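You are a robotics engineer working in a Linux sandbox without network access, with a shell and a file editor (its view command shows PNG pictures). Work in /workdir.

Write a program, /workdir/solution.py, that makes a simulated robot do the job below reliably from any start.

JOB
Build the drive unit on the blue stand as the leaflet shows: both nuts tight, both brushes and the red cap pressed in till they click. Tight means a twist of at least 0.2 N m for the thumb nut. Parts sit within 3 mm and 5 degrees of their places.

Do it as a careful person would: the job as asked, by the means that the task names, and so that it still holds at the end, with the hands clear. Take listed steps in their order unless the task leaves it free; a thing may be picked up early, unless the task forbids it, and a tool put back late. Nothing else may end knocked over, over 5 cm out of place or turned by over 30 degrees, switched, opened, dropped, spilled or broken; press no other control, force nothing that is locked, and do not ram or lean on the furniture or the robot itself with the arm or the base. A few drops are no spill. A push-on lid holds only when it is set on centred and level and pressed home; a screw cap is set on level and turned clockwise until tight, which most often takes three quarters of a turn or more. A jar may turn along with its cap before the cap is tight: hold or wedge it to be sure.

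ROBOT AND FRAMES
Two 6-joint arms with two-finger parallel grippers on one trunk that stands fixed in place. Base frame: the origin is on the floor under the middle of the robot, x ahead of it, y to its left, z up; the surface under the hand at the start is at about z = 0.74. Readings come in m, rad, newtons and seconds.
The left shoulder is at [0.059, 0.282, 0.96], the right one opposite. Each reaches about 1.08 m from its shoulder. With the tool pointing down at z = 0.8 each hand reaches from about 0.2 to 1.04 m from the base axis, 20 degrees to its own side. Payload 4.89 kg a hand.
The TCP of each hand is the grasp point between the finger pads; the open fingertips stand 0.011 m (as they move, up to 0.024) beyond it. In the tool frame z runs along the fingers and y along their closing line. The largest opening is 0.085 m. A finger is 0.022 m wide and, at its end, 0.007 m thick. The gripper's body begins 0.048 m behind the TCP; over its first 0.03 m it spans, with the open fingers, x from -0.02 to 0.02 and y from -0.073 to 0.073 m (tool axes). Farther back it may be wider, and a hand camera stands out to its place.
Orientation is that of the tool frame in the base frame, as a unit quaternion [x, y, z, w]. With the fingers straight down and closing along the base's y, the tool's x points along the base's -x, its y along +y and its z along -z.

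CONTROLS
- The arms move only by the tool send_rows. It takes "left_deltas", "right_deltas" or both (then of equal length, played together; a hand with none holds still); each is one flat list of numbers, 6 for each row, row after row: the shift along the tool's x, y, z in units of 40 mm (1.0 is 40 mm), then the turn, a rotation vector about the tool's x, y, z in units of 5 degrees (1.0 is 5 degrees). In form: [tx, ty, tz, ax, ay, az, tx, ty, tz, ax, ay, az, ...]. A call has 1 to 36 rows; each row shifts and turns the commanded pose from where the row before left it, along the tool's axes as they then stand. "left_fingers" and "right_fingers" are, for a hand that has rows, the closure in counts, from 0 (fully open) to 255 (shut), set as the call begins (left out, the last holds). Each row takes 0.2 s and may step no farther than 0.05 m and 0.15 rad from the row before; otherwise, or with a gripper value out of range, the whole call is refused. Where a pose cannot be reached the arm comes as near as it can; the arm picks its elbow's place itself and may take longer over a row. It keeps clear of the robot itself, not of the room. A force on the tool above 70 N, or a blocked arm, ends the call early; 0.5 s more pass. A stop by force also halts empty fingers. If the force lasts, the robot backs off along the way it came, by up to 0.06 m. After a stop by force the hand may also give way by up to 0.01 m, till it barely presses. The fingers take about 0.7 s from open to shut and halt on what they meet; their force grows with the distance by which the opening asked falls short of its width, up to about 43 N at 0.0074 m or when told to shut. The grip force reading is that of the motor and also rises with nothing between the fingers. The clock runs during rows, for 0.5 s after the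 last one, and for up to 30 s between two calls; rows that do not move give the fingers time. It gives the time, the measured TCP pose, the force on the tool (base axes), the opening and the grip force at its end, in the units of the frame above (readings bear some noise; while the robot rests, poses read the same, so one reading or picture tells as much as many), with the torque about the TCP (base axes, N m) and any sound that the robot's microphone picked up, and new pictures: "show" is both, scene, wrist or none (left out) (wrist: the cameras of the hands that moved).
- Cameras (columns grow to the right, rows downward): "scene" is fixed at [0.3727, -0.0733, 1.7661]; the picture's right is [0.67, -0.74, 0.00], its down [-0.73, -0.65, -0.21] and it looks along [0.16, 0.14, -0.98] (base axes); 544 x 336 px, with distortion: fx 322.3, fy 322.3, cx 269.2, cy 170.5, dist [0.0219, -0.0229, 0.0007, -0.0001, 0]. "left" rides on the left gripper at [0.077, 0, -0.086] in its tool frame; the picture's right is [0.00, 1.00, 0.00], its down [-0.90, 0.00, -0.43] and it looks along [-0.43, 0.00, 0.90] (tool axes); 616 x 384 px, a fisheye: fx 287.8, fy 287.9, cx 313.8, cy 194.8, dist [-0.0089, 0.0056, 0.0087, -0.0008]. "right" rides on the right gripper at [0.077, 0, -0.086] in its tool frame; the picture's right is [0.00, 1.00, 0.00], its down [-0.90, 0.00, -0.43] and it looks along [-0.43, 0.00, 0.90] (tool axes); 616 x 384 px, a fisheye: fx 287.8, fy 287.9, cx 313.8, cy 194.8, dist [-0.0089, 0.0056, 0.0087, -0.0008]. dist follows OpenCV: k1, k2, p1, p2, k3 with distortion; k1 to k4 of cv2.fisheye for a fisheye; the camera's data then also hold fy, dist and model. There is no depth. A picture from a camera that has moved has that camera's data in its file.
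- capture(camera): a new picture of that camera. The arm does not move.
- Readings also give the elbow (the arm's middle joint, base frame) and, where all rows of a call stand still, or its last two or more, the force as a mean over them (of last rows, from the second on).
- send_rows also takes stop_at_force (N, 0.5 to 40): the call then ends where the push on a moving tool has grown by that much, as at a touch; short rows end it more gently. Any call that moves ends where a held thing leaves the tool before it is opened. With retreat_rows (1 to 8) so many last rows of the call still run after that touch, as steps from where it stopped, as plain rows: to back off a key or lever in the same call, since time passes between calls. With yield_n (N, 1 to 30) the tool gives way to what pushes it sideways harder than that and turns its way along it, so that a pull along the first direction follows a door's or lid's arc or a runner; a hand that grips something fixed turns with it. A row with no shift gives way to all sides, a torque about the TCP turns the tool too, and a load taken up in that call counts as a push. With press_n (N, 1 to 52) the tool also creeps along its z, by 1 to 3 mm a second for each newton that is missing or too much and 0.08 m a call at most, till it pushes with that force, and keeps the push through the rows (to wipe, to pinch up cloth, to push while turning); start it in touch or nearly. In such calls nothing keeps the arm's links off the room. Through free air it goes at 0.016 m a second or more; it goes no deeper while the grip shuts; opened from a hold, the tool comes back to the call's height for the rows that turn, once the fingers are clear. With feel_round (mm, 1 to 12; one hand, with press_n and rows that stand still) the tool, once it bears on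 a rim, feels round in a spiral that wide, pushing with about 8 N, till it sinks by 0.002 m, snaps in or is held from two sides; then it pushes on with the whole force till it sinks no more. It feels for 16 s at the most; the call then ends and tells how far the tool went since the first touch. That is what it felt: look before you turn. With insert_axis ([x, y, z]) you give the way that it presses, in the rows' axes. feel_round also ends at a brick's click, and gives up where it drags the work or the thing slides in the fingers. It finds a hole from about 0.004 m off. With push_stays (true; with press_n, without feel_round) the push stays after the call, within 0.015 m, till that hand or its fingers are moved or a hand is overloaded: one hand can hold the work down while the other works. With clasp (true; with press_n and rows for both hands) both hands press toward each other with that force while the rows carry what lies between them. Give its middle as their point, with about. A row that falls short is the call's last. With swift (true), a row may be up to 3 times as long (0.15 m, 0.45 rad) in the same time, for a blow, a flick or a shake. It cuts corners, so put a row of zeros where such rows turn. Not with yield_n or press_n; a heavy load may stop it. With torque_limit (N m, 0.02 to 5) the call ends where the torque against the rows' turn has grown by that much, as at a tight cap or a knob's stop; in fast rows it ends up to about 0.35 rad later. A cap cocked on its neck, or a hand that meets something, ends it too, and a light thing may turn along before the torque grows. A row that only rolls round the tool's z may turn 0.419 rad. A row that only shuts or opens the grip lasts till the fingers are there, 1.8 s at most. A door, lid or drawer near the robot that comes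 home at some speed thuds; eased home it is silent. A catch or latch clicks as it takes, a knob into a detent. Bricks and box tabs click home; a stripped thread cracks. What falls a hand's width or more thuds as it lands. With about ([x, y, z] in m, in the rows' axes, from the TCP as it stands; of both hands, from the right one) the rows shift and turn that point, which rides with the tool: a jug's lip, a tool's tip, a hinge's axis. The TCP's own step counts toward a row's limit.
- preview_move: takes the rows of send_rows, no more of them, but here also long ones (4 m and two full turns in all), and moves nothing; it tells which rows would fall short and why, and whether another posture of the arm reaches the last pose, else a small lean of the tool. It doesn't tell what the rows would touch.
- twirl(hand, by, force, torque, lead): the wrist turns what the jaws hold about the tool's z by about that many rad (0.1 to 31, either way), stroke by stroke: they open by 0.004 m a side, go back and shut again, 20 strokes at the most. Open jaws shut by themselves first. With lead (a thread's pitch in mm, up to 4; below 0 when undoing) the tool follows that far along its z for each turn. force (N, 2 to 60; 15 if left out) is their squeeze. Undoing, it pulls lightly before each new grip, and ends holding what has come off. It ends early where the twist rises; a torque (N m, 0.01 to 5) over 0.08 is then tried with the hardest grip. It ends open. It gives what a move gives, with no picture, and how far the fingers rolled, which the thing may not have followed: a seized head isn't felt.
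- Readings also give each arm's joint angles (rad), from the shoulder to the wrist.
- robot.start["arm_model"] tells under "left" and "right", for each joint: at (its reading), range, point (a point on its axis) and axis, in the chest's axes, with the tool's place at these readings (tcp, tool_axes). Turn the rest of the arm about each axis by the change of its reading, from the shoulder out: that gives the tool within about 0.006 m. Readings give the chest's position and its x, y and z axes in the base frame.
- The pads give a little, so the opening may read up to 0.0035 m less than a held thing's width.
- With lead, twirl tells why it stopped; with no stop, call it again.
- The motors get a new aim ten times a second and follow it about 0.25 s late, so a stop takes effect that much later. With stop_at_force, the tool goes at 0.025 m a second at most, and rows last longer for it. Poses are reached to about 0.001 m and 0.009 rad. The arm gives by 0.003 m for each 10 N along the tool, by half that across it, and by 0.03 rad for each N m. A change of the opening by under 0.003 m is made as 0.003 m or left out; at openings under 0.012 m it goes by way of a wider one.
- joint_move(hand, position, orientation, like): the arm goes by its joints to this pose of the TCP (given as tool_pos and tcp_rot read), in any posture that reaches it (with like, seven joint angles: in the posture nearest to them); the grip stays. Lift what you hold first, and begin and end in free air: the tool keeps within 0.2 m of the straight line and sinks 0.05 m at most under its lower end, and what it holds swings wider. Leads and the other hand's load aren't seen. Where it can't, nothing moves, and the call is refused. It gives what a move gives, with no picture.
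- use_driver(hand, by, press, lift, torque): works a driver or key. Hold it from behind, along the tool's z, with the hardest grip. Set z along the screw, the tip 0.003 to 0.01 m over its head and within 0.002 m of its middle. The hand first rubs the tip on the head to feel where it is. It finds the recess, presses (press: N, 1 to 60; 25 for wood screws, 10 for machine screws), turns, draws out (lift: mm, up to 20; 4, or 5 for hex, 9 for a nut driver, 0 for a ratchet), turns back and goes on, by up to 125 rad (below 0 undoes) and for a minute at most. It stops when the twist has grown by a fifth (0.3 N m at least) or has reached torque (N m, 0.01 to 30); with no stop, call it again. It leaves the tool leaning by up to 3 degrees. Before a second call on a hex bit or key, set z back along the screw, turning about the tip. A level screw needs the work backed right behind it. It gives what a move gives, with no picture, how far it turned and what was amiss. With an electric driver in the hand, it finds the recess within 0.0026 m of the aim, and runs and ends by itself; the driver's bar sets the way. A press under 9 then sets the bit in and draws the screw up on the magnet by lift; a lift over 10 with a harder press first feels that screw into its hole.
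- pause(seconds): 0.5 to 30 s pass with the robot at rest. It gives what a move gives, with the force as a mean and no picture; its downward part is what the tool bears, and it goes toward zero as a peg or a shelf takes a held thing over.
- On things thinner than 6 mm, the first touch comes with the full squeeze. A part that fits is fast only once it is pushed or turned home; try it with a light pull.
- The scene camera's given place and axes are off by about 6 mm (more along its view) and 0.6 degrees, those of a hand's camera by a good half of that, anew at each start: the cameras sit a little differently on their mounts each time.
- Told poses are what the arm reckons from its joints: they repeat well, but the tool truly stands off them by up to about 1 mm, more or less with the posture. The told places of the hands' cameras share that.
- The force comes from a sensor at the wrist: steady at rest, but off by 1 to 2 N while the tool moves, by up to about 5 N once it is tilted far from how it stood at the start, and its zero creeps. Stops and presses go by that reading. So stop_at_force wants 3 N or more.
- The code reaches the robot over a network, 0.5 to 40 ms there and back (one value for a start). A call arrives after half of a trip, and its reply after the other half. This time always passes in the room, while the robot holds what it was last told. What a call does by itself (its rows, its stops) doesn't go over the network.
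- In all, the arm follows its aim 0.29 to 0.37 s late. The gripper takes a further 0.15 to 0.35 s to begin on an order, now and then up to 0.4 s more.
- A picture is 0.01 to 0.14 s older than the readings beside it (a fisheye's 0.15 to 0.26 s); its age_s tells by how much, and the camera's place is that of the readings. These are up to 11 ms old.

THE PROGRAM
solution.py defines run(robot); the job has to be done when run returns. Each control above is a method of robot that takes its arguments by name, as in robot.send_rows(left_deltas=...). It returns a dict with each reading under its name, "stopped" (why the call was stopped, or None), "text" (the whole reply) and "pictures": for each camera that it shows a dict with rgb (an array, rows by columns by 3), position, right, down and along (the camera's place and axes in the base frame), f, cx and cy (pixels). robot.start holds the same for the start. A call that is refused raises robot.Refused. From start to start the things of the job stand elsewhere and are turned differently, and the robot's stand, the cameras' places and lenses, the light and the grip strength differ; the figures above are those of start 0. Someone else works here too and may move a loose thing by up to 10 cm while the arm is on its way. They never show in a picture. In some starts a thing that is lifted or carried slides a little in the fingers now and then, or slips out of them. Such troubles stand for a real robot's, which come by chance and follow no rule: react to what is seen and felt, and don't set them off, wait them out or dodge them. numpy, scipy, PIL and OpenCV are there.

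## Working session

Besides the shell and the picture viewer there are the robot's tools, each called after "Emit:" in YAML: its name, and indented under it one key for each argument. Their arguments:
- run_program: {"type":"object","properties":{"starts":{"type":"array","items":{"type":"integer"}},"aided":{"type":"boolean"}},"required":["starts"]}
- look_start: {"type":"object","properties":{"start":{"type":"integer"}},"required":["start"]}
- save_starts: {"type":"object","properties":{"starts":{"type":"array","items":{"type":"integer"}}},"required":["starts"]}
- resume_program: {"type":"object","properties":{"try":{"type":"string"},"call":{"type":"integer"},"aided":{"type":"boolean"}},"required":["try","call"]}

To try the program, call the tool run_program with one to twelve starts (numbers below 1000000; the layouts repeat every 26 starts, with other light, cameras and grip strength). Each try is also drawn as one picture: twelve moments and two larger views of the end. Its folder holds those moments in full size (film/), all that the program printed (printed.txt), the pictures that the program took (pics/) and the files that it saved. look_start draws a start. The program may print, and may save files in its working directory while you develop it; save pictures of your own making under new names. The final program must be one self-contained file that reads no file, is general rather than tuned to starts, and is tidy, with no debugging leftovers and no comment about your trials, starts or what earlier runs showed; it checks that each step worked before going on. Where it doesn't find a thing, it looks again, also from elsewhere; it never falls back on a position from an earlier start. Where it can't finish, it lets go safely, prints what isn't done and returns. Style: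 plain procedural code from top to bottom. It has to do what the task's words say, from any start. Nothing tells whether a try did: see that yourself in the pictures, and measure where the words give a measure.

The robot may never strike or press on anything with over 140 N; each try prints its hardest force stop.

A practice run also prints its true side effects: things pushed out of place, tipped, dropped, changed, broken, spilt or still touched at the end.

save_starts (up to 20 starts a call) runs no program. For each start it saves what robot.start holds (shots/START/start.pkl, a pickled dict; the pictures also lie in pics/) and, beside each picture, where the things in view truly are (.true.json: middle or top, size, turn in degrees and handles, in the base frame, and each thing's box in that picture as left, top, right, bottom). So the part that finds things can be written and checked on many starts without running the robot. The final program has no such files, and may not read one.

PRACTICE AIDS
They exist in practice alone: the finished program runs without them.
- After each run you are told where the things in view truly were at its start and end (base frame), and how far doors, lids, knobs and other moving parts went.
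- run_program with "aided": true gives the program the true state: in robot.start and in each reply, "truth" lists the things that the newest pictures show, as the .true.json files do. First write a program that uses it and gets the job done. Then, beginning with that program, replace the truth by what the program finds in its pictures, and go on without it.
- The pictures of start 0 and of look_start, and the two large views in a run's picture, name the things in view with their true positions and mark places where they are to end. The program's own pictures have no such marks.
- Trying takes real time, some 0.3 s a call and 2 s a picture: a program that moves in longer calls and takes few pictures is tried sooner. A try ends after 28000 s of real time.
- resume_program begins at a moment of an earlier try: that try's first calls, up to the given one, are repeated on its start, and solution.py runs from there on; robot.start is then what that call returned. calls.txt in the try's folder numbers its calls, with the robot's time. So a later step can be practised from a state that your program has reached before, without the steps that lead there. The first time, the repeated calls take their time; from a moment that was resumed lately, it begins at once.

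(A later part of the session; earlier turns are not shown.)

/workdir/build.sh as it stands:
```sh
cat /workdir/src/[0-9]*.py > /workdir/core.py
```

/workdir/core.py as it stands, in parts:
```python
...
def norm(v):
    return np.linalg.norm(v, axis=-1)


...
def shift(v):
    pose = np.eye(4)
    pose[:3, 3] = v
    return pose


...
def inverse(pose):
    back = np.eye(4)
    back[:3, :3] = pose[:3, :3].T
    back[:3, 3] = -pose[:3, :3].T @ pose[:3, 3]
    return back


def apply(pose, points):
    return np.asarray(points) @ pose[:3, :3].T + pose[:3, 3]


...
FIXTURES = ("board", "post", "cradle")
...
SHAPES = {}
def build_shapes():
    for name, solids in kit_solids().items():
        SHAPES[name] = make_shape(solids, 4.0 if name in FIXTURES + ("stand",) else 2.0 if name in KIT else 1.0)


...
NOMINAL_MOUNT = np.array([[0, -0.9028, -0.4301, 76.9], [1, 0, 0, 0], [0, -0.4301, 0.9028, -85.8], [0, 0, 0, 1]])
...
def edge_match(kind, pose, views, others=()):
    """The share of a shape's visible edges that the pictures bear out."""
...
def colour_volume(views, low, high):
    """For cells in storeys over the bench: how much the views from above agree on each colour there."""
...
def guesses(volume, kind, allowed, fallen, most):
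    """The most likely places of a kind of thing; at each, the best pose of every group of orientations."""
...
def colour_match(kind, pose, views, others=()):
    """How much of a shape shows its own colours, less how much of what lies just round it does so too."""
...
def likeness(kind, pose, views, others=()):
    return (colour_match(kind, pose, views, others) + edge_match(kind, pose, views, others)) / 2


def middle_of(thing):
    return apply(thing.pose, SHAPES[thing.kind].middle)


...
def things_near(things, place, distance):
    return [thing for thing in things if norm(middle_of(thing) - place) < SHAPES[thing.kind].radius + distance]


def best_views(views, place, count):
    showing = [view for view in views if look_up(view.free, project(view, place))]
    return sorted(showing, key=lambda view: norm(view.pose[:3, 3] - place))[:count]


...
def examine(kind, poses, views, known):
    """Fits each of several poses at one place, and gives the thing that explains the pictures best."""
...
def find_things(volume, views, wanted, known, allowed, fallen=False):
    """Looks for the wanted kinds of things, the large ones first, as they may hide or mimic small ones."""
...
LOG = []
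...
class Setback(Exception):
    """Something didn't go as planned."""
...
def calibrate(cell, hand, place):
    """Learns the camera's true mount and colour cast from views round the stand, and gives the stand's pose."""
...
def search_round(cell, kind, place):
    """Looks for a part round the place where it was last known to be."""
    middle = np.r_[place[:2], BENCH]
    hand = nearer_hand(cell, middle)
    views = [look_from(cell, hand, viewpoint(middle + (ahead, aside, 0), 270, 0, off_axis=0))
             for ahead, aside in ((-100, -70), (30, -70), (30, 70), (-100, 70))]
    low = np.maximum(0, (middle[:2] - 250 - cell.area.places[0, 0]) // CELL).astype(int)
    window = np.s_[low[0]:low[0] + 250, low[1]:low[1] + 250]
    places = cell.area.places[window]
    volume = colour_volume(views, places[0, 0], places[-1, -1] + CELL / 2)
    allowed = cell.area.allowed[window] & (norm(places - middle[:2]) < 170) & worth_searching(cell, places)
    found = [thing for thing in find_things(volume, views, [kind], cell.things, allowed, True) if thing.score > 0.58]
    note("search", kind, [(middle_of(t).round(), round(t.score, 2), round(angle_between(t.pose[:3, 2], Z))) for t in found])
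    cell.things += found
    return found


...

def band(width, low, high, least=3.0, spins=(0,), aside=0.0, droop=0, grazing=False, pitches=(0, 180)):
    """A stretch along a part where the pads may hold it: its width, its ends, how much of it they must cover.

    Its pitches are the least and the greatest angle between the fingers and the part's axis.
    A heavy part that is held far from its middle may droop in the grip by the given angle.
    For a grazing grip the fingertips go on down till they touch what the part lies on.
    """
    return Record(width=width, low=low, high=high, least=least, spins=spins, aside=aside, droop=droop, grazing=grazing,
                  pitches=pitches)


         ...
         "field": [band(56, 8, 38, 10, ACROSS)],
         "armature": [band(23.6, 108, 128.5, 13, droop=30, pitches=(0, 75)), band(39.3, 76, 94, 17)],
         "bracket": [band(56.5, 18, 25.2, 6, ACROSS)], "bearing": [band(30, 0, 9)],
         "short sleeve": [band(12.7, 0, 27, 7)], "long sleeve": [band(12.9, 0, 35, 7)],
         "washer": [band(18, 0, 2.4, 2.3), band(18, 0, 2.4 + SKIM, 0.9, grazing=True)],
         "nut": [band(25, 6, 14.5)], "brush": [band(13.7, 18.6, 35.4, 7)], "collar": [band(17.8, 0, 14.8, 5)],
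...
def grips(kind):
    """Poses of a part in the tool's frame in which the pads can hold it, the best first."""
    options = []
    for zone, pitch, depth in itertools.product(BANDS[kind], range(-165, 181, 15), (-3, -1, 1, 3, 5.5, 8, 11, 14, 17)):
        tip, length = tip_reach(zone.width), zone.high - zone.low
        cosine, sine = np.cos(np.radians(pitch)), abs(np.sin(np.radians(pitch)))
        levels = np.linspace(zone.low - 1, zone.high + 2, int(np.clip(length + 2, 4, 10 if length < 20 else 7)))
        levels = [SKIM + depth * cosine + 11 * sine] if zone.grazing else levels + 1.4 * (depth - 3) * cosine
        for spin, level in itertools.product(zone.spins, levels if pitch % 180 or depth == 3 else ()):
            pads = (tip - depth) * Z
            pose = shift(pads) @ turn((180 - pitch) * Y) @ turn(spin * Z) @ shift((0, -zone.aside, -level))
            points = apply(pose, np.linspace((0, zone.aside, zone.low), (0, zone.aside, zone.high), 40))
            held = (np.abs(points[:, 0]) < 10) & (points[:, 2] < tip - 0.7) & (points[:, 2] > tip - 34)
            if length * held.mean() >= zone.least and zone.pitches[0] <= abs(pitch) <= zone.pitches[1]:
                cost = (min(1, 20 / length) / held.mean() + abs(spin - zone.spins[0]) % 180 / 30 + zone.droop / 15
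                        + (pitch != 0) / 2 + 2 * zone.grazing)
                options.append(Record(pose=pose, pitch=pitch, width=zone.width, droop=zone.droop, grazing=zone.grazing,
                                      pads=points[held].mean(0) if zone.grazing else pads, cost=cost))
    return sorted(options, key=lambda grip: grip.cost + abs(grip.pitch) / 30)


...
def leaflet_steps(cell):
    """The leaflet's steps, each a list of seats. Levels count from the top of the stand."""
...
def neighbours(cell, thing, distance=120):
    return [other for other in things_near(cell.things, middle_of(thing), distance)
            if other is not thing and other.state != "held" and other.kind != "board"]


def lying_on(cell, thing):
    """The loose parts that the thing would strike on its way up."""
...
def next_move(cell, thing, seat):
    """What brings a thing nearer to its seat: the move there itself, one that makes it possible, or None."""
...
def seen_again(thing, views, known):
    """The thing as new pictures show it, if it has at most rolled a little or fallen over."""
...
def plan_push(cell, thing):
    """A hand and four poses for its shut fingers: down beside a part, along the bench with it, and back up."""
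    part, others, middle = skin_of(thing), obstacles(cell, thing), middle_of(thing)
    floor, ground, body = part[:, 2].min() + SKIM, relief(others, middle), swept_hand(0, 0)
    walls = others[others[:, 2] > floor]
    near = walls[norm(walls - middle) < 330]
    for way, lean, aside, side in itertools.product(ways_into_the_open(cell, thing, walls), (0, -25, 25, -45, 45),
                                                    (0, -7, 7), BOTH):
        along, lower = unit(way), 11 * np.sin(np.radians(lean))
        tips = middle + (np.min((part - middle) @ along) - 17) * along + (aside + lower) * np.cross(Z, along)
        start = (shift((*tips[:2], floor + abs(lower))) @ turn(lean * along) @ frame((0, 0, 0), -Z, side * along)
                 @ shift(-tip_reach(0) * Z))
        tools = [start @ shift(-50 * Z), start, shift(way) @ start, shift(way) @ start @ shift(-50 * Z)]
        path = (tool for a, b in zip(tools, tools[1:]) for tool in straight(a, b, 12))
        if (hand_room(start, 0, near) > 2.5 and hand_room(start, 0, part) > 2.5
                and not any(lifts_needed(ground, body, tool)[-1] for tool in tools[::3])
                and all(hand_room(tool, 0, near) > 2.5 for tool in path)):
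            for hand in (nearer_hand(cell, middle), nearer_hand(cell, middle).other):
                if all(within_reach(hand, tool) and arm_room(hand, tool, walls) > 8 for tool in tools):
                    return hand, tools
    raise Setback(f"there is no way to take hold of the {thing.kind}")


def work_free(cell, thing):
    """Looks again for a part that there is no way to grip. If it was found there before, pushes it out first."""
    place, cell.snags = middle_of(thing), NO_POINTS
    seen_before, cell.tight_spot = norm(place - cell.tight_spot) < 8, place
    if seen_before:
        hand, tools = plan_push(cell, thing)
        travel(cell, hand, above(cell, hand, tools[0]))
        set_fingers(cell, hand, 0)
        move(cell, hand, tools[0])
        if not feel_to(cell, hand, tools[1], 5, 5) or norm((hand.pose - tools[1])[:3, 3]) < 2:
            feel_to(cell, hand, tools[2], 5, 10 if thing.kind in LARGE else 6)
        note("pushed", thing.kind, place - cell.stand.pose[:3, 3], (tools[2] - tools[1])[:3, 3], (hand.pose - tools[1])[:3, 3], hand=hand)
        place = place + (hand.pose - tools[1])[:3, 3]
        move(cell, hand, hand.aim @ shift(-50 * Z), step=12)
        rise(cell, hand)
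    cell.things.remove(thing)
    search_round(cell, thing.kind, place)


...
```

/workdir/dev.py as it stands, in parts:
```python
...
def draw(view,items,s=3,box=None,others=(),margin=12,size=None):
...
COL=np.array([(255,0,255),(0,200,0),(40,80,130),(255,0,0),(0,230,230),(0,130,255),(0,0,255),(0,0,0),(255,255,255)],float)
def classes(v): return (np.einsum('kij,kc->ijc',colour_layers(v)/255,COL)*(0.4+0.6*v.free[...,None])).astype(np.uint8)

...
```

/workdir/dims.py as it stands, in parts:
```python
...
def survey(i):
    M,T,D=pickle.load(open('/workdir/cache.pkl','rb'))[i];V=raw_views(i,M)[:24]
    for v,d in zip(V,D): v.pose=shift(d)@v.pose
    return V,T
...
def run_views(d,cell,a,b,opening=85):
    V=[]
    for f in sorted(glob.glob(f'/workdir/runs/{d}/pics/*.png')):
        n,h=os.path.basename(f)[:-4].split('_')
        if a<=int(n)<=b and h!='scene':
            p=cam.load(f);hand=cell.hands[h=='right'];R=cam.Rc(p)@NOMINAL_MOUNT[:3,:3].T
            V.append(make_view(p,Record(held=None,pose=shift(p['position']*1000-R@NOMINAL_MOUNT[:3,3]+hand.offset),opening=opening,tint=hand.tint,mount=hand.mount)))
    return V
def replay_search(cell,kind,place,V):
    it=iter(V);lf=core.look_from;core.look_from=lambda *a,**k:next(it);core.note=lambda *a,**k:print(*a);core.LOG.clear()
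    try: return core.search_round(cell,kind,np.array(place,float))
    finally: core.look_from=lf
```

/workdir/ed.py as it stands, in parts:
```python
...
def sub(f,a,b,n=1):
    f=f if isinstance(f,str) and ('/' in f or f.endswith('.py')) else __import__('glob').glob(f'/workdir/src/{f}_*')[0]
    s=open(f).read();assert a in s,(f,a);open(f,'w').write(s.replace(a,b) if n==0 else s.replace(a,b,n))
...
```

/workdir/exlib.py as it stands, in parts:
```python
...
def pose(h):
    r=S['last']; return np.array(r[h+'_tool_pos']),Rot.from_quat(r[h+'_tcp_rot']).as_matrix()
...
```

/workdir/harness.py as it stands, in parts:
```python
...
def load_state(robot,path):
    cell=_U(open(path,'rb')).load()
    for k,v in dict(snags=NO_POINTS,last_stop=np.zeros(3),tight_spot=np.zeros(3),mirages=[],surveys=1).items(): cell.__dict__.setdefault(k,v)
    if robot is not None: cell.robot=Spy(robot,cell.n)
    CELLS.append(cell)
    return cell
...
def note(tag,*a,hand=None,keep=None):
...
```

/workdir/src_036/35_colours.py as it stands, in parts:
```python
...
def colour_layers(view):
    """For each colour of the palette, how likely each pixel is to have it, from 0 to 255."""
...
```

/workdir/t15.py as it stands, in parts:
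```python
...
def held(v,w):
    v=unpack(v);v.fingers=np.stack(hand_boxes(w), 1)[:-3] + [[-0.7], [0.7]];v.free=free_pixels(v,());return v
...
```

```bash
cd /workdir && sed -n 1,75p src/65_clear.py; grep -n "def fill" -B32 -A22 src/*.py | cut -d- -f3- | head -90
```

```text
# ---------------------------------------------------------------- keeping clear of things

LINK_RADII = np.array([62, 52, 43, 43, 41])


def obstacles(cell, *but):
    """Points on everything that stands on the bench."""
    things = [thing for thing in cell.things if thing.state != "held" and thing not in but]
    return np.vstack([cell.clutter] + [skin_of(thing) for thing in things])


def unit_so_far(cell, *but):
    return [thing for thing in cell.things if thing.state == "fixed" and thing not in but]


def box_points(low, high, spacing):
    steps = [np.linspace(a, b, 2 + int((b - a) / spacing)) for a, b in zip(low, high)]
    return np.array(list(itertools.product(*steps)))


def hand_points(opening, spacing=16):
    return np.vstack([box_points(low, high, spacing) for low, high in zip(*hand_boxes(opening))])


@functools.cache
def swept_hand(narrow, wide):
    """Points on the outside of the hand as it goes from one opening to another; its body is given some air."""
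    lows, highs = zip(hand_boxes(narrow), hand_boxes(wide))
    blocks = []
    for low, high in zip(np.minimum(*lows), np.maximum(*highs)):
        spacing, air = (4, 0) if high[2] > 0 else (7, 3)
        points = box_points(low, high + air * Z, spacing)
        blocks.append(points[np.any(np.isclose(points, high + air * Z), 1) | np.any(np.isclose(points, low)[:, :2], 1)])
    return np.vstack(blocks)


def hand_room(tool, opening, points, most=10.0):
    """How near the hand comes to any of the points, up to a distance that is ample."""
    local = (points - tool[:3, 3]) @ tool[:3, :3]
    room = most
    for low, high in zip(*hand_boxes(opening)):
        near = local[(local[:, 2] < high[2] + room) & (local[:, 0] > low[0] - room) & (local[:, 0] < high[0] + room)]
        if len(near):
            room = min(room, norm(np.maximum(np.maximum(low - near, near - high), 0)).min())
    return room


def link_distances(links, points):
    starts, ways = links[:, None, 0], links[:, None, 1] - links[:, None, 0]
    along = np.clip(np.sum((points - starts) * ways, -1) / np.sum(ways ** 2, -1), 0, 1)
    return norm(points - starts - along[..., None] * ways) - LINK_RADII[:, None]


def arm_room(hand, tool, points):
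    links = posture(hand, tool).links
    points = points[points[:, 2] > links[..., 2].min() - 70][::5]
    return link_distances(links, points).min(initial=links[..., 2].min() - 60 - BENCH)


def height_map(points, margin):
    heights = np.full((300, 400), BENCH, np.float32)
    np.maximum.at(heights, map_cells(points), points[:, 2])
    return cv2.dilate(heights, cv2.getStructuringElement(cv2.MORPH_ELLIPSE, (margin // 2 + 1,) * 2))


def map_cells(points):
    return tuple(np.clip(((points[:, :2] + (0, 800)) / 4).astype(int), 0, (299, 399)).T)


def safe_heights(cell, hand, tools, floor=BENCH, margin=16):
    """For each pose, the lowest height of the TCP at which the hand and its load clear everything."""
    ground = np.maximum(height_map(obstacles(cell), margin), floor)
    if hand.held:
        body = np.vstack([hand_points(hand.opening), apply(hand.grip, SHAPES[hand.held.kind].skin[:600])])
    else:
        emptied = seats[seats.index(carriers.pop()):]
    if not emptied and not shows_in_place(cell, plan.seat, views):
        emptied = [plan.seat] if search_round(cell, plan.seat.kind, middle_of(plan.thing)) else []
    for seat in emptied:
        cell.things.remove(seat.part)
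        seat.part, seat.done = None, False
    if emptied:
        raise Setback(f"the {emptied[0].kind} is not in its seat")


def fetch(cell, seat):
    """Gets a part for the seat into a hand, after whatever it takes to make that possible."""
    surveyed = False
    for number in range(14):
        parts = [thing for thing in cell.things if thing.kind == seat.kind and thing.state == "loose"]
        if parts:
            part = min(parts, key=lambda part: (len(lying_on(cell, part)), -part.score))
            plan = next_move(cell, part, seat)
            note("PLAN", *((plan.thing.kind, plan.hand.name, plan.grip.pitch, plan.grip.width, np.array([plan.grip.cost, plan.pick_cost, plan.cost]), plan.seat is seat) if plan else (part.kind, "NONE", middle_of(part))))
            if not plan:
                work_free(cell, part)
            elif look_closely(cell, plan, 1 + 0.3 * (number % 4)):
                pick_up(cell, plan)
                if plan.seat is seat:
                    return plan
                set_down(cell, plan)
        elif not surveyed:
            surveyed, seat.surveys = True, seat.surveys + 1
            survey(cell, afresh=seat.surveys % 2 == 0)
    raise Setback(f"no {seat.kind} could be taken up")


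src/85_fit.py:247:def fill(cell, seat):
    """Fetches a part, fits it, and makes sure by touch and by sight that it sits in its seat."""
    plan = fetch(cell, seat)
    bring(cell, plan)
    approach(cell, plan)
    for _ in range(3):
        arrived = insert(cell, plan) or seat.kind in PUSH_FITS
        let_go(cell, plan, plan.target)
        count_as_fitted(plan)
        views, height = [look(cell, plan.hand)], 0
        sight_pins(cell, views[0])
        if not arrived and stuck_height(cell, plan, views):
            views += views_of_seat(cell, plan)
            height = stuck_height(cell, plan, views[1:])
        seat.part = None
        if not (height and take_again(cell, plan, height)):
            count_as_fitted(plan)
            check_unit(cell, plan, views)
            return
    raise Setback(f"the {seat.kind} sticks short of its seat")
```

```bash
cd /workdir && cat > t35.py <<'E'
from dims import *
import sys,copy
build_shapes()
d='037_start123'
cell=load_state(None,'cells/19.pkl')
core.note=lambda *a,**k:print(*a)
files=sorted(glob.glob(f'runs/{d}/pics/*.png'));print([os.path.basename(f)[:-4] for f in files[:45]])
print([k for k in vars(cell)])
for t in cell.things: print(t.kind,middle_of(t).round(),round(getattr(t,'score',0),2))
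E
python3 t35.py; grep -n "def load_state" -A22 harness.py dims.py | cut -c1-220; grep -n "def make_cell" -A22 src/60_arms.py
```

```text
['000_left', '000_right', '000_scene', '004_right', '007_right', '009_right', '012_right', '014_right', '017_right', '020_right', '024_left', '027_left', '029_left', '032_left', '034_left', '037_left', '039_left', '042_left', '044_left', '046_left', '049_left', '051_left', '053_left', '056_left', '058_left', '060_left', '063_left', '065_left', '070_right', '072_right', '074_right', '077_right', '079_right', '081_right', '084_right', '086_right', '088_right', '091_right', '093_right', '095_right', '099_left', '101_left', '104_left', '110_left', '117_left']
['robot', 'hands', 'things', 'stand', 'clutter', 'reply', 'area', 'n', 'snags', 'last_stop', 'mirages', 'surveys', 'tight_spot']
stand [617.  51. 763.] 0
board [500. 259. 744.] 0.93
board [ 565. -154.  744.] 0.86
post [ 766. -234.  770.] 0.81
cradle [ 733. -106.  754.] 0.73
armature [ 735. -151.  761.] 0.69
field [731. 328. 763.] 0.73
bracket [723. -51. 763.] 0.76
shield [733. 190. 803.] 0.79
fan [417.  -0. 746.] 0.83
pulley [474.  78. 749.] 0.81
bearing [ 596. -127.  759.] 0.8
bearing [595. -73. 759.] 0.77
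brush [ 535. -159.  756.] 0.76
brush [533. -86. 756.] 0.75
cap [ 432. -140.  748.] 0.89
nut [582.  85. 753.] 0.92
nut [605. 407. 747.] 0.86
collar [ 424. -280.  747.] 0.86
washer [479. 293. 758.] 0.96
washer [493. 345. 758.] 0.93
long sleeve [521. 415. 757.] 0.83
long sleeve [494.  20. 757.] 0.83
short sleeve [762.  83. 753.] 0.78
short sleeve [640. 291. 753.] 0.77
harness.py:24:def load_state(robot,path):
harness.py-25-    cell=_U(open(path,'rb')).load()
harness.py-26-    for k,v in dict(snags=NO_POINTS,last_stop=np.zeros(3),tight_spot=np.zeros(3),mirages=[],surveys=1).items(): cell.__dict__.setdefault(k,v)
harness.py-27-    if robot is not None: cell.robot=Spy(robot,cell.n)
harness.py-28-    CELLS.append(cell)
harness.py-29-    return cell
harness.py-30-def true_of(cell,kind,near):
harness.py-31-    T=[t for t in cell.robot.truth or [] if kind_of(t['name'])==kind]
harness.py-32-    if not T: return None
harness.py-33-    t=min(T,key=lambda t:norm(np.array(t['centre'])*1000-near));return np.array(t['centre'])*1000,t['tilt'],t['yaw']
harness.py-34-def show(cell):
harness.py-35-    print('; '.join(f"{t.kind} {middle_of(t).round().astype(int)} t{angle_between(t.pose[:3,2],Z):.0f} s{getattr(t,'score',1):.2f}" for t in cell.things))
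harness.py-36-VV=[];CELLS=[]
harness.py-37-def note(tag,*a,hand=None,keep=None):
harness.py-38-    if a[:1] and isinstance(a[0],str) and a[0]=='stroke':
harness.py-39-        if not tag: return
harness.py-40-        tag,a=a[0],a[1:]
harness.py-41-    s=' '.join(f'{x:.2f}' if isinstance(x,float) else str(x) for x in a)
harness.py-42-    if hand is not None:
harness.py-43-        r=CELLS[-1].reply;snd=[l[:150] for l in r['text'].split('\n') if not l.startswith(('left_','right_','chest','clock')) and 'joints allow' not in l]
harness.py-44-        snd=[l[:18]+' FORCE' if 'as much as was asked' in l and 'force' in l else l for l in snd]
harness.py-45-        s+=f" F{hand.force.round(1)} Tz{hand.torque[2]:.2f} o{hand.opening:.1f} {snd or ''}"
harness.py-46-    if keep:
22:def make_cell(robot):
23-    cell = Record(robot=robot, hands=[], things=[], stand=None, steps=[], pins=[], set_aside=[], plan=None,
24-                  clutter=NO_POINTS, snags=NO_POINTS, last_stop=np.zeros(3), tight_spot=np.zeros(3), mirages=[],
25-                  surveys=0)
26-    for name, side in (("left", 1), ("right", -1)):
27-        base = 1000 * np.add(robot.start["chest position"], robot.start["arm_model"][name]["point"][0])
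28-        cell.hands.append(Record(name=name, side=side, base=base, offset=np.zeros(3), mount=NOMINAL_MOUNT, tint=None,
29-                                 held=None, grip=None, view=None))
30-    take_readings(cell, robot.start)
31-    for hand, other in zip(cell.hands, cell.hands[::-1]):
32-        hand.aim, hand.other = hand.pose, other
33-    return cell
34-
35-
36-def posture(hand, tool):
37-    """How the arm stands with its tool at a pose. Its links are pairs of end points."""
38-    pointing = tool[:3, 2]
39-    wrist = tool[:3, 3] - 242 * pointing
40-    out = wrist - hand.base
41-    swing = np.degrees(np.arctan2(out[1], out[0]) + hand.side * np.arcsin(min(1, 134 / norm(out[:2]))))
42-    ahead, inward = heading(swing), heading(swing - 90 * hand.side)
43-    stub = unit(ahead * -pointing[2] + Z * (pointing @ ahead))
44-    knuckle = wrist - 100 * stub
```

```bash
cd /workdir && cat > t35.py <<'E'
from dims import *
import sys,copy
build_shapes()
d='037_start123'
cell=load_state(None,'cells/19.pkl')
core.note=lambda *a,**k:print(*a)
lf=core.look_from
stands=[]
for hand,(a,b) in zip(cell.hands[::-1],((7,20),(24,37))):
    hand.mount=NOMINAL_MOUNT;hand.offset=np.zeros(3)
    it=iter(run_views(d,cell,a,b));core.look_from=lambda *a,**k:next(it)
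    stands.append(core.calibrate(cell,hand,np.array((615,50,755.))))
cell.stand.pose=stands[0].copy();cell.stand.pose[:3,3]=(stands[0][:3,3]+stands[1][:3,3])/2
for hand,s in zip(cell.hands[::-1],stands): hand.offset=cell.stand.pose[:3,3]-s[:3,3]
it=iter(run_views(d,cell,39,95));core.look_from=lambda *a,**k:next(it)
cell.surveys=0;core.survey(cell)
cell.steps=leaflet_steps(cell);cell.set_aside=[]
for seat in sum(cell.steps,[])[:5]:
    th=[t for t in cell.things if t.kind==seat.kind and t.state=='loose']
    th=min(th,key=lambda t:middle_of(t)[1]);th.pose=seat.poses[0];th.state='fixed';seat.part=th
for t in cell.things: print(t.kind,middle_of(t).round(),round(getattr(t,'score',0),2))
nut=min([t for t in cell.things if t.kind=='nut'],key=lambda t:middle_of(t)[1]);nut.pose=shift((615,219,740))
for h in cell.hands: h.view=None
pickle.dump(cell,open('cells/123a.pkl','wb'))
arm=[t for t in cell.things if t.kind=='armature'][0]
p=next_move(cell,arm,cell.steps[3][0]);print('plan',p.thing.kind,p.grip.pitch,p.grip.width,p.pick_cost,p.seat.entry,[t.kind for t in lying_on(cell,arm)])
cell.things.remove(arm)
f=replay_search(cell,'armature',(700,-30,760),run_views(d,cell,234,240))
pickle.dump(cell,open('cells/123b.pkl','wb'))
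V=run_views(d,cell,245,251)
items=[(t.kind,t.pose) for t in cell.things if t.kind in('armature','cradle','post','bracket')]
cv2.imwrite('/tmp/m.png',np.vstack([draw(v,items,2,box=(100,0,560,280)) for v in (V[0],V[3])]))
E
time python3 t35.py
```

```text
stand [616.  50. 763.] 0
board [500. 259. 744.] 0.9
board [ 566. -154.  744.] 0.85
post [ 767. -234.  770.] 0.79
cradle [ 734. -106.  754.] 0.72
armature [ 736. -151.  762.] 0.64
field [616.  50. 830.] 0.69
bracket [724. -51. 763.] 0.74
shield [616.  50. 843.] 0.63
fan [418.  -0. 746.] 0.77
pulley [475.  78. 749.] 0.73
bearing [616.  50. 792.] 0.76
bearing [596. -73. 759.] 0.74
brush [534. -86. 756.] 0.75
brush [ 536. -159.  756.] 0.72
cap [ 432. -140.  748.] 0.83
nut [583.  85. 753.] 0.9
nut [606. 407. 747.] 0.87
collar [ 425. -280.  747.] 0.85
washer [480. 292. 758.] 0.82
washer [494. 344. 758.] 0.81
long sleeve [495.  19. 757.] 0.82
long sleeve [815. 265. 746.] 0.56
short sleeve [655.  50. 801.] 0.79
short sleeve [577.  50. 801.] 0.71
plan armature -75 23.6 4.28658016956612 49.5 []
search armature [(array([ 735., -110.,  769.]), np.float64(0.59), 90)]
real	1m37.160s
user	1m35.308s
sys	0m1.493s
```

View /tmp/m.png

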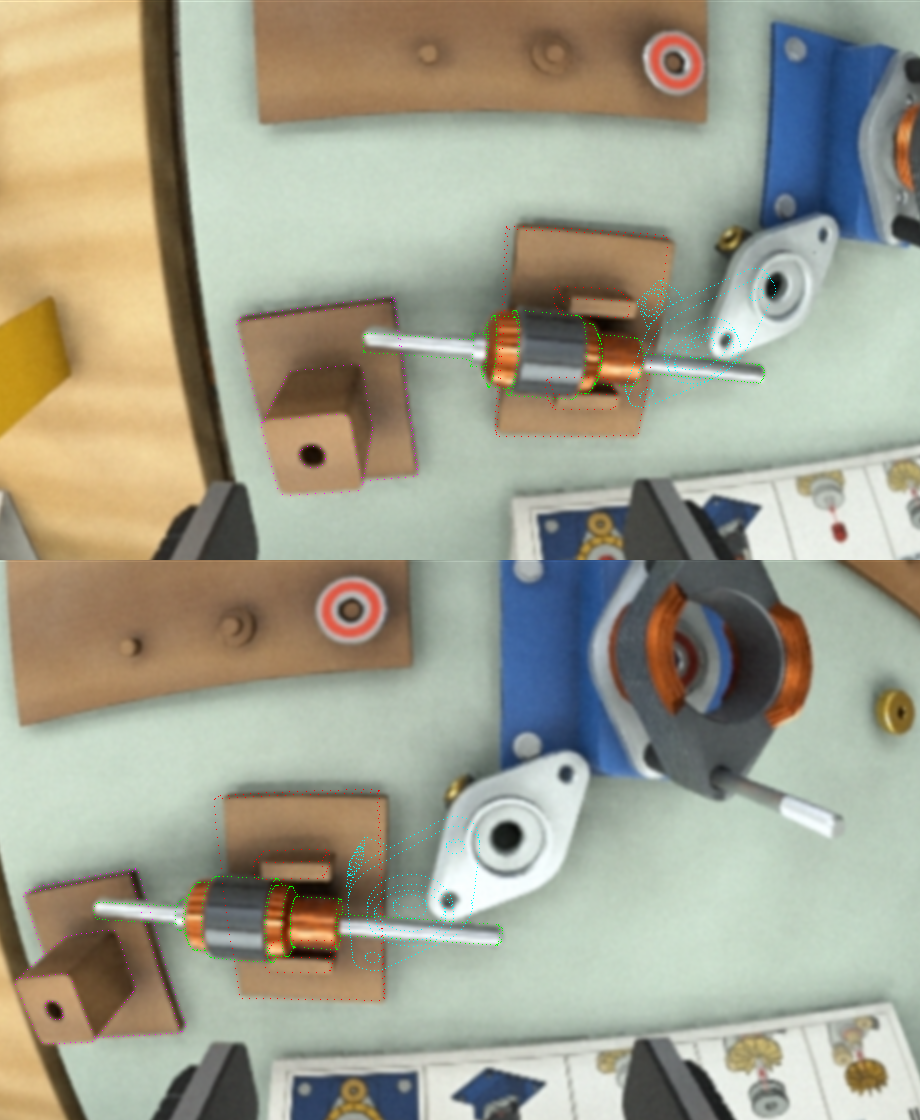

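```bash
cd /workdir && cat > t36.py <<'E'
from dims import *
import sys,copy
build_shapes()
d='037_start123'
cell=load_state(None,'cells/123b.pkl')
core.note=lambda *a,**k:print(*a)
get=lambda k:[t for t in cell.things if t.kind==k][0]
arm=get('armature');seat=cell.steps[3][0]
def tell(tag):
    t=time.time();p=next_move(cell,arm,seat)
    print(tag,'plan',p and (p.thing.kind,p.hand.name,p.grip.pitch,p.grip.width,round(p.pick_cost,1),p.seat.entry),[t.kind for t in lying_on(cell,arm)],round(time.time()-t))
    if not p:
        try: h,T=plan_push(cell,arm);print('push',h.name,(T[2]-T[1])[:3,3],T[1][:3,3])
        except Setback as e: print(e)
tell('stale')
V=run_views(d,cell,245,251)
for k in('cradle','bracket','post'):
    o=get(k);print(k,'likeness now',likeness(k,o.pose,V,neighbours(cell,o)),'examined',examine(k,[o.pose],V,[t for t in cell.things if t is not o]).score)
b=get('bracket');cell.things.remove(b);replay_search(cell,'bracket',middle_of(b),V)
tell('bracket fresh')
c=get('cradle');s=seen_again(c,V,[t for t in cell.things if t is not c]);print(s.score,middle_of(s)-middle_of(c));c.pose=s.pose
tell('cradle fresh')
print(apply(inverse(c.pose)@arm.pose,np.array([(0,0,68),(0,0,98),(0,0,108),(0,0,128.5)])))
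pickle.dump(cell,open('cells/123c.pkl','wb'))
E
time python3 t36.py
```

```text
stale plan None [] 11
there is no way to take hold of the armature
cradle likeness now 0.6848219312893524 examined 0.8518952465987712
bracket likeness now 0.19520996949080832 examined 0.18436944165007074
post likeness now 0.8181698637261098 examined 0.8674141089464316
search bracket [(array([696.,  -7., 756.]), np.float64(0.77), 0)]
bracket fresh plan None [] 2
push left [ 0. 30.  0.] [ 722.15 -228.63  777.06]
0.8595304811942572 [0.25 2.01 0.  ]
cradle fresh plan None [] 2
push right [-15.53 -57.96   0.  ] [764.92   3.04 774.64]
[[ -0.09 -40.34  28.79]
 [  0.73 -10.35  28.91]
 [  1.    -0.35  28.95]
 [  1.55  20.14  29.03]]
real	0m29.:00s
user	0m29.410s
sys	0m0.259s
```

```bash
cd /workdir && cat > e.py <<'E'
from ed import *
sub(75,'''def band(width, low, high, least=3.0, spins=(0,), aside=0.0, droop=0, grazing=False, pitches=(0, 180)):''',
'''def band(width, low, high, least=3.0, spins=(0,), aside=0.0, droop=0, grazing=False, pitches=(0, 180), cost=0):''')
sub(75,'''                  pitches=pitches)''','''                  pitches=pitches, cost=cost)''')
sub(75,'''         "armature": [band(23.6, 108, 128.5, 13, droop=30, pitches=(0, 75)), band(39.3, 76, 94, 17)],''',
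'''         "armature": [band(23.6, 108, 128.5, 13, droop=30, pitches=(0, 75), cost=2), band(39.3, 76, 94, 17),
                      band(39.3, 68, 82, 11, pitches=(75, 105), cost=6)],''')
sub(75,'0.9, grazing=True)]','0.9, grazing=True, cost=2)]')
sub(75,'''                cost = (min(1, 20 / length) / held.mean() + abs(spin - zone.spins[0]) % 180 / 30 + zone.droop / 15
                        + (pitch != 0) / 2 + 2 * zone.grazing)''',
'''                cost = (zone.cost + min(1, 20 / length) / held.mean() + abs(spin - zone.spins[0]) % 180 / 30
                        + (pitch != 0) / 2)''')
sub(70,'''    """Looks for a part round the place where it was last known to be."""''','''    """Looks for a part round the place where it was last known to be, and for what it may have knocked away."""''')
sub(70,'''    found = [thing for thing in find_things(volume, views, [kind], cell.things, allowed, True) if thing.score > 0.58]
''','''
    def search(wanted, known):
        return [thing for thing in find_things(volume, views, [wanted], known, allowed, True) if thing.score > 0.58]

    found = search(kind, cell.things)
    for other in things_near(cell.things, middle, 90):
        if other.state == "loose" and other.kind != "board":
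            rest = [thing for thing in cell.things + found if thing is not other]
            seen = examine(other.kind, [other.pose], views, rest)
            note("round", other.kind, seen.score, (middle_of(seen) - middle_of(other)).round(1))
            if other.kind in FIXTURES and seen.score > 0.65:
                other.pose = seen.pose
            for moved in search(other.kind, rest) if seen.score < 0.35 else ():
                note("moved", other.kind, moved.score, (middle_of(moved) - middle_of(other)).round(1))
                other.pose = moved.pose
                found = found or search(kind, cell.things)
''')
sub(81,'''    """A hand and four poses for its shut fingers: down beside a part, along the bench with it, and back up."""''',
'''    """A hand and four poses for its shut fingers (down beside a part, along the bench, and back up), or None."""''')
sub(81,'''                    return hand, tools
    raise Setback(f"there is no way to take hold of the {thing.kind}")
''','''                    return hand, tools
    return None
''')
sub(81,'''        hand, tools = plan_push(cell, thing)
''','''        push = plan_push(cell, thing)
        if not push:
            survey(cell)
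            raise Setback(f"there is no way to take hold of the {thing.kind}")
        hand, tools = push
''')
E
python3 e.py && sh build.sh && cat > t36.py <<'E'
from dims import *
import sys,copy
build_shapes()
d='037_start123'
cell=load_state(None,'cells/123a.pkl')
core.note=lambda *a,**k:print(*a)
get=lambda k:[t for t in cell.things if t.kind==k][0]
cell.things.remove(get('armature'));t=time.time()
replay_search(cell,'armature',(745,-30,760),run_views(d,cell,234,240));print(time.time()-t)
arm=get('armature');seat=cell.steps[3][0];P=arm.pose.copy()
for dz in (0,-6,4,8,12,16,24):
    arm.pose=P@shift(dz*Z)
    t=time.time();p=next_move(cell,arm,seat)
    print(dz,'plan',p and (p.thing.kind,p.hand.name,p.grip.pitch,p.grip.width,apply(inverse(p.grip.pose),p.grip.pads).round(1),round(p.pick_cost,1),p.seat.entry,p.target[:3,3].round()),round(time.time()-t))
E
time python3 t36.py; grep -n "droop" src/8*.py
```

```text
round cradle 0.8445079409380811 [0.7 2.2 0. ]
round bracket 0.1568974435089031 [-0.6 -2.  -2.2]
moved bracket 0.7619130284808551 [-26.4  43.4  -7.2]
search armature [(array([ 734., -110.,  768.]), np.float64(0.59), 89)]
10.606688976287842
0 plan ('armature', 'right', -90, 39.3, array([ 0. ,  0. , 70.8]), np.float64(0.2), 0, array([716.,  58., 760.])) 5
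-6 plan ('armature', 'right', -75, 39.3, array([ 0. ,  0. , 84.3]), np.float64(2.1), 0, array([690., 259., 760.])) 4
4 plan ('armature', 'right', 90, 39.3, array([ 0. ,  0. , 70.8]), np.float64(0.7), 0, array([743.,  61., 760.])) 5
8 plan ('armature', 'right', -75, 39.3, array([ 0. ,  0. , 69.9]), np.float64(2.1), 0, array([690., 259., 760.])) 5
12 plan ('armature', 'right', -75, 23.6, array([ -0. ,   0. , 122.7]), np.float64(7.4), 49.5, array([616.,  50., 747.])) 4
16 plan ('armature', 'right', -60, 23.6, array([ -0. ,   0. , 124.4]), np.float64(1.6), 49.5, array([616.,  50., 747.])) 1
24 plan ('armature', 'right', -75, 23.6, array([  0. ,   0. , 123.6]), np.float64(0.6), 49.5, array([616.,  50., 747.])) 1
src/80_pick.py:120:    move(cell, hand, lifted, drawn_in(hand, shift((105 if grip.droop else 0) * Z) @ lifted), step=10)
src/80_pick.py:121:    if grip.droop:
src/82_held.py:14:    if plan.grip.droop:
src/82_held.py:86:    """Looks how the part sits in the hand, and takes a second picture if it seems to have moved or may have drooped."""
src/82_held.py:91:    if plan.grip.droop and (in_the_open or doubtful):
real	0m39.661s
user	0m39.311s
sys	0m0.279s
```

```bash
cd /workdir && cat > t37.py <<'E'
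from dims import *
build_shapes()
d='037_start123'
cell=load_state(None,'cells/123a.pkl')
V=run_views(d,cell,39,95)
pose=shift((522,415,740))
th=examine('long sleeve',[pose],V,cell.things);print(th.score,middle_of(th))
c=np.round((np.array((522,415))-cell.area.places[0,0])/2).astype(int);print('allowed',cell.area.allowed[tuple(c)])
B=best_views(V,middle_of(th),3)
print([ (round(colour_match('long sleeve',th.pose,[v]),2),round(edge_match('long sleeve',th.pose,[v]),2)) for v in B])
middle=cell.stand.pose[:3,3]
volume = colour_volume(V, middle - (290, 400, 0), middle + (310, 560, 0))
print([apply(g[0],SHAPES['long sleeve'].middle).round().tolist() for g in guesses(volume,'long sleeve',cell.area.allowed&(norm(volume.places-(522,415))<40),False,3)])
cv2.imwrite('/tmp/m.png',np.hstack([np.clip(B[0].image,0,255).astype(np.uint8)[:,:,::-1],classes(B[0])]))
E
time python3 t37.py
```

```text
0.614885128126504 [522.19 414.37 757.5 ]
allowed True
[(np.float64(0.31), 0.67), (np.float64(0.19), 0.83), (np.float64(0.29), 0.75)]
[[522.0, 416.0, 757.0]]Traceback (most recent call last):
  File "/workdir/t37.py", line 14, in <module>
    cv2.imwrite('/tmp/m.png',np.hstack([np.clip(B[0].image,0,255).astype(np.uint8)[:,:,::-1],classes(B[0])]))
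                                                                                             ~~~~~~~^^^^^^
  File "/workdir/dev.py", line 42, in classes
    def classes(v): return (np.einsum('kij,kc->ijc',colour_layers(v)/255,COL)*(0.4+0.6*v.free[...,None])).astype(np.uint8)
                            ~~~~~~~~~^^^^^^^^^^^^^^^^^^^^^^^^^^^^^^^^^^^^^^^^
    return c_einsum(*operands, **kwargs)
ValueError: operands could not be broadcast together with remapped shapes [original->remapped]: (10,384,616)->(384,616,newaxis,10) (9,3)->(3,9) 

real	0m13.686s
user	0m12.538s
sys	0m0.893s
```

View /tmp/m.png

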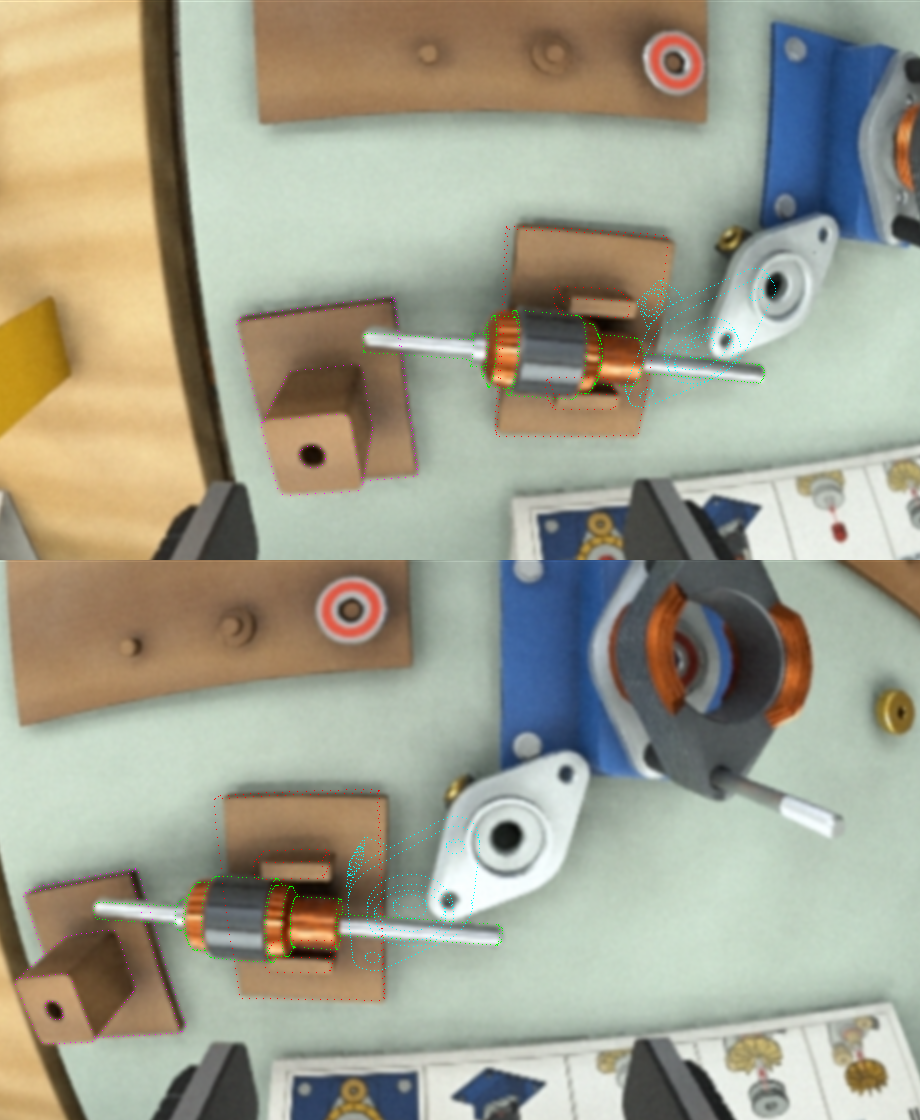

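```bash
cd /workdir && cat src/35_colours.py; grep -n "IRON" src/20_shapes.py | head -3; cat > t37.py <<'E'
from dims import *
build_shapes()
d='037_start123'
cell=load_state(None,'cells/123a.pkl')
V=run_views(d,cell,39,95)
B=best_views(V,np.array((522,415,757.)),3)
def classes(v): return (np.einsum('kij,kc->ijc',colour_layers(v)[:9]/255,COL)*(0.4+0.6*v.free[...,None])).astype(np.uint8)
cv2.imwrite('/tmp/m.png',np.vstack([np.hstack([np.clip(b.image,0,255).astype(np.uint8)[:,:,::-1],classes(b)]) for b in B[:2]]))
middle=cell.stand.pose[:3,3]
volume = colour_volume(V, middle - (290, 400, 0), middle + (310, 560, 0))
known=[t for t in cell.things if 'sleeve' not in t.kind]
core.LOG.clear()
f=find_things(volume,V,['long sleeve']*2,known,cell.area.allowed)
print([(middle_of(t).round().tolist(),round(t.score,2).item()) for t in core.LOG[0][1]])
E
time python3 t37.py
```

```text
# ---------------------------------------------------------------- colours

# Relative to the bench: the two ends of each colour's range of tints, its spread, its range of brightness.
PALETTE = {
    GREEN: ((-0.015, -0.015), (0.003, 0.004), 0.022, (-0.7, 0.4)),
    WOOD: ((0.26, -0.14), (0.38, -0.38), 0.04, (-1.3, 0.1)),
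    BLUE: ((-0.08, 0.27), (-0.6, 0.62), 0.06, (-1.6, 0.6)),
    GOLD: ((0.12, -0.24), (0.4, -1.5), 0.08, (-1.6, 0.9)),
    COPPER: ((0.5, -0.34), (0.85, -1.0), 0.08, (-1.6, 0.9)),
    RED: ((0.42, 0.03), (1.2, -0.2), 0.08, (-1.2, 0.9)),
    DARK: ((0.02, 0.03), (0.09, 0.07), 0.05, (-4.0, -0.8)),
    PALE: ((0.06, 0.045), (0.14, 0.04), 0.035, (-0.45, 0.9)),
}


def tones(image):
    """Logarithms of red over green, blue over green, and brightness."""
    red, green, blue = (np.log(image[..., channel] + 8) for channel in range(3))
    return red - green, blue - green, np.maximum(np.maximum(red, green), blue)


def bench_tint(views):
    """The bench's pale green as one camera shows it; all other colours are judged against it."""
    samples = np.column_stack(tones(np.vstack([view.image[20:220:4, 150:-150:4].reshape(-1, 3) for view in views])))
    samples = samples[(samples[:, 2] > 4.4) & (samples[:, 2] < 5.55), :2]
    tint = np.array([-0.08, -0.06])
    for width in (0.15, 0.1, 0.06, 0.03, 0.03, 0.02, 0.02):
        weights = np.exp(-0.5 * np.sum(((samples - tint) / width) ** 2, 1))
        tint = (weights @ samples + tint) / (weights.sum() + 1)
    return tint


def colour_layers(view):
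    """For each colour of the palette, how likely each pixel is to have it, from 0 to 255."""
    if view.colours is None:
        red, blue, light = tones(view.image)
        red, blue = red - np.float32(view.tint[0]), blue - np.float32(view.tint[1])
        bench = light[(np.hypot(red, blue) < 0.025) & (light > 4.3) & (view.free > 0)]
        light = light - np.float32(np.percentile(np.r_[bench, np.full(1500, 5.15)], 65))
        layers = np.full((IRON + 1, *light.shape), 1e-4, np.float32)
        for colour, ((r0, b0), (r1, b1), spread, (dim, bright)) in PALETTE.items():
            redder, bluer = r1 - r0, b1 - b0
            share = np.clip(((red - r0) * redder + (blue - b0) * bluer) / (redder ** 2 + bluer ** 2), 0, 1)
            off = ((red - r0 - share * redder) ** 2 + (blue - b0 - share * bluer) ** 2) / spread ** 2
            off = 1 + (off + ((light - np.clip(light, dim, bright)) / 0.14) ** 2) / 6
            layers[colour] = 0.05 / spread / np.square(off * off)
        view.colours = (255 * layers / layers.sum(0)).astype(np.uint8)
        view.colours[IRON] = view.colours[DARK] + view.colours[PALE]
    return view.colours


3:AIR, GREEN, WOOD, BLUE, GOLD, COPPER, RED, DARK, PALE, IRON = range(10)
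[([495.0, 19.0, 757.0], 0.82), ([737.0, -170.0, 766.0], -0.39), ([747.0, -110.0, 759.0], 0.26), ([735.0, -173.0, 774.0], -0.25), ([890.0, 281.0, 746.0], 0.36), ([826.0, 533.0, 772.0], 0.36), ([721.0, -211.0, 753.0], 0.28), ([749.0, -97.0, 766.0], 0.21), ([880.0, 228.0, 758.0], 0.24), ([827.0, 575.0, 771.0], 0.37), ([820.0, -73.0, 773.0], 0.41), ([761.0, 320.0, 765.0], 0.41), ([820.0, -5.0, 764.0], 0.37), ([751.0, 309.0, 758.0], 0.35), ([892.0, 281.0, 746.0], 0.37), ([813.0, 232.0, 746.0], 0.44)]
real	0m23.938s
user	0m23.090s
sys	0m0.777s
```

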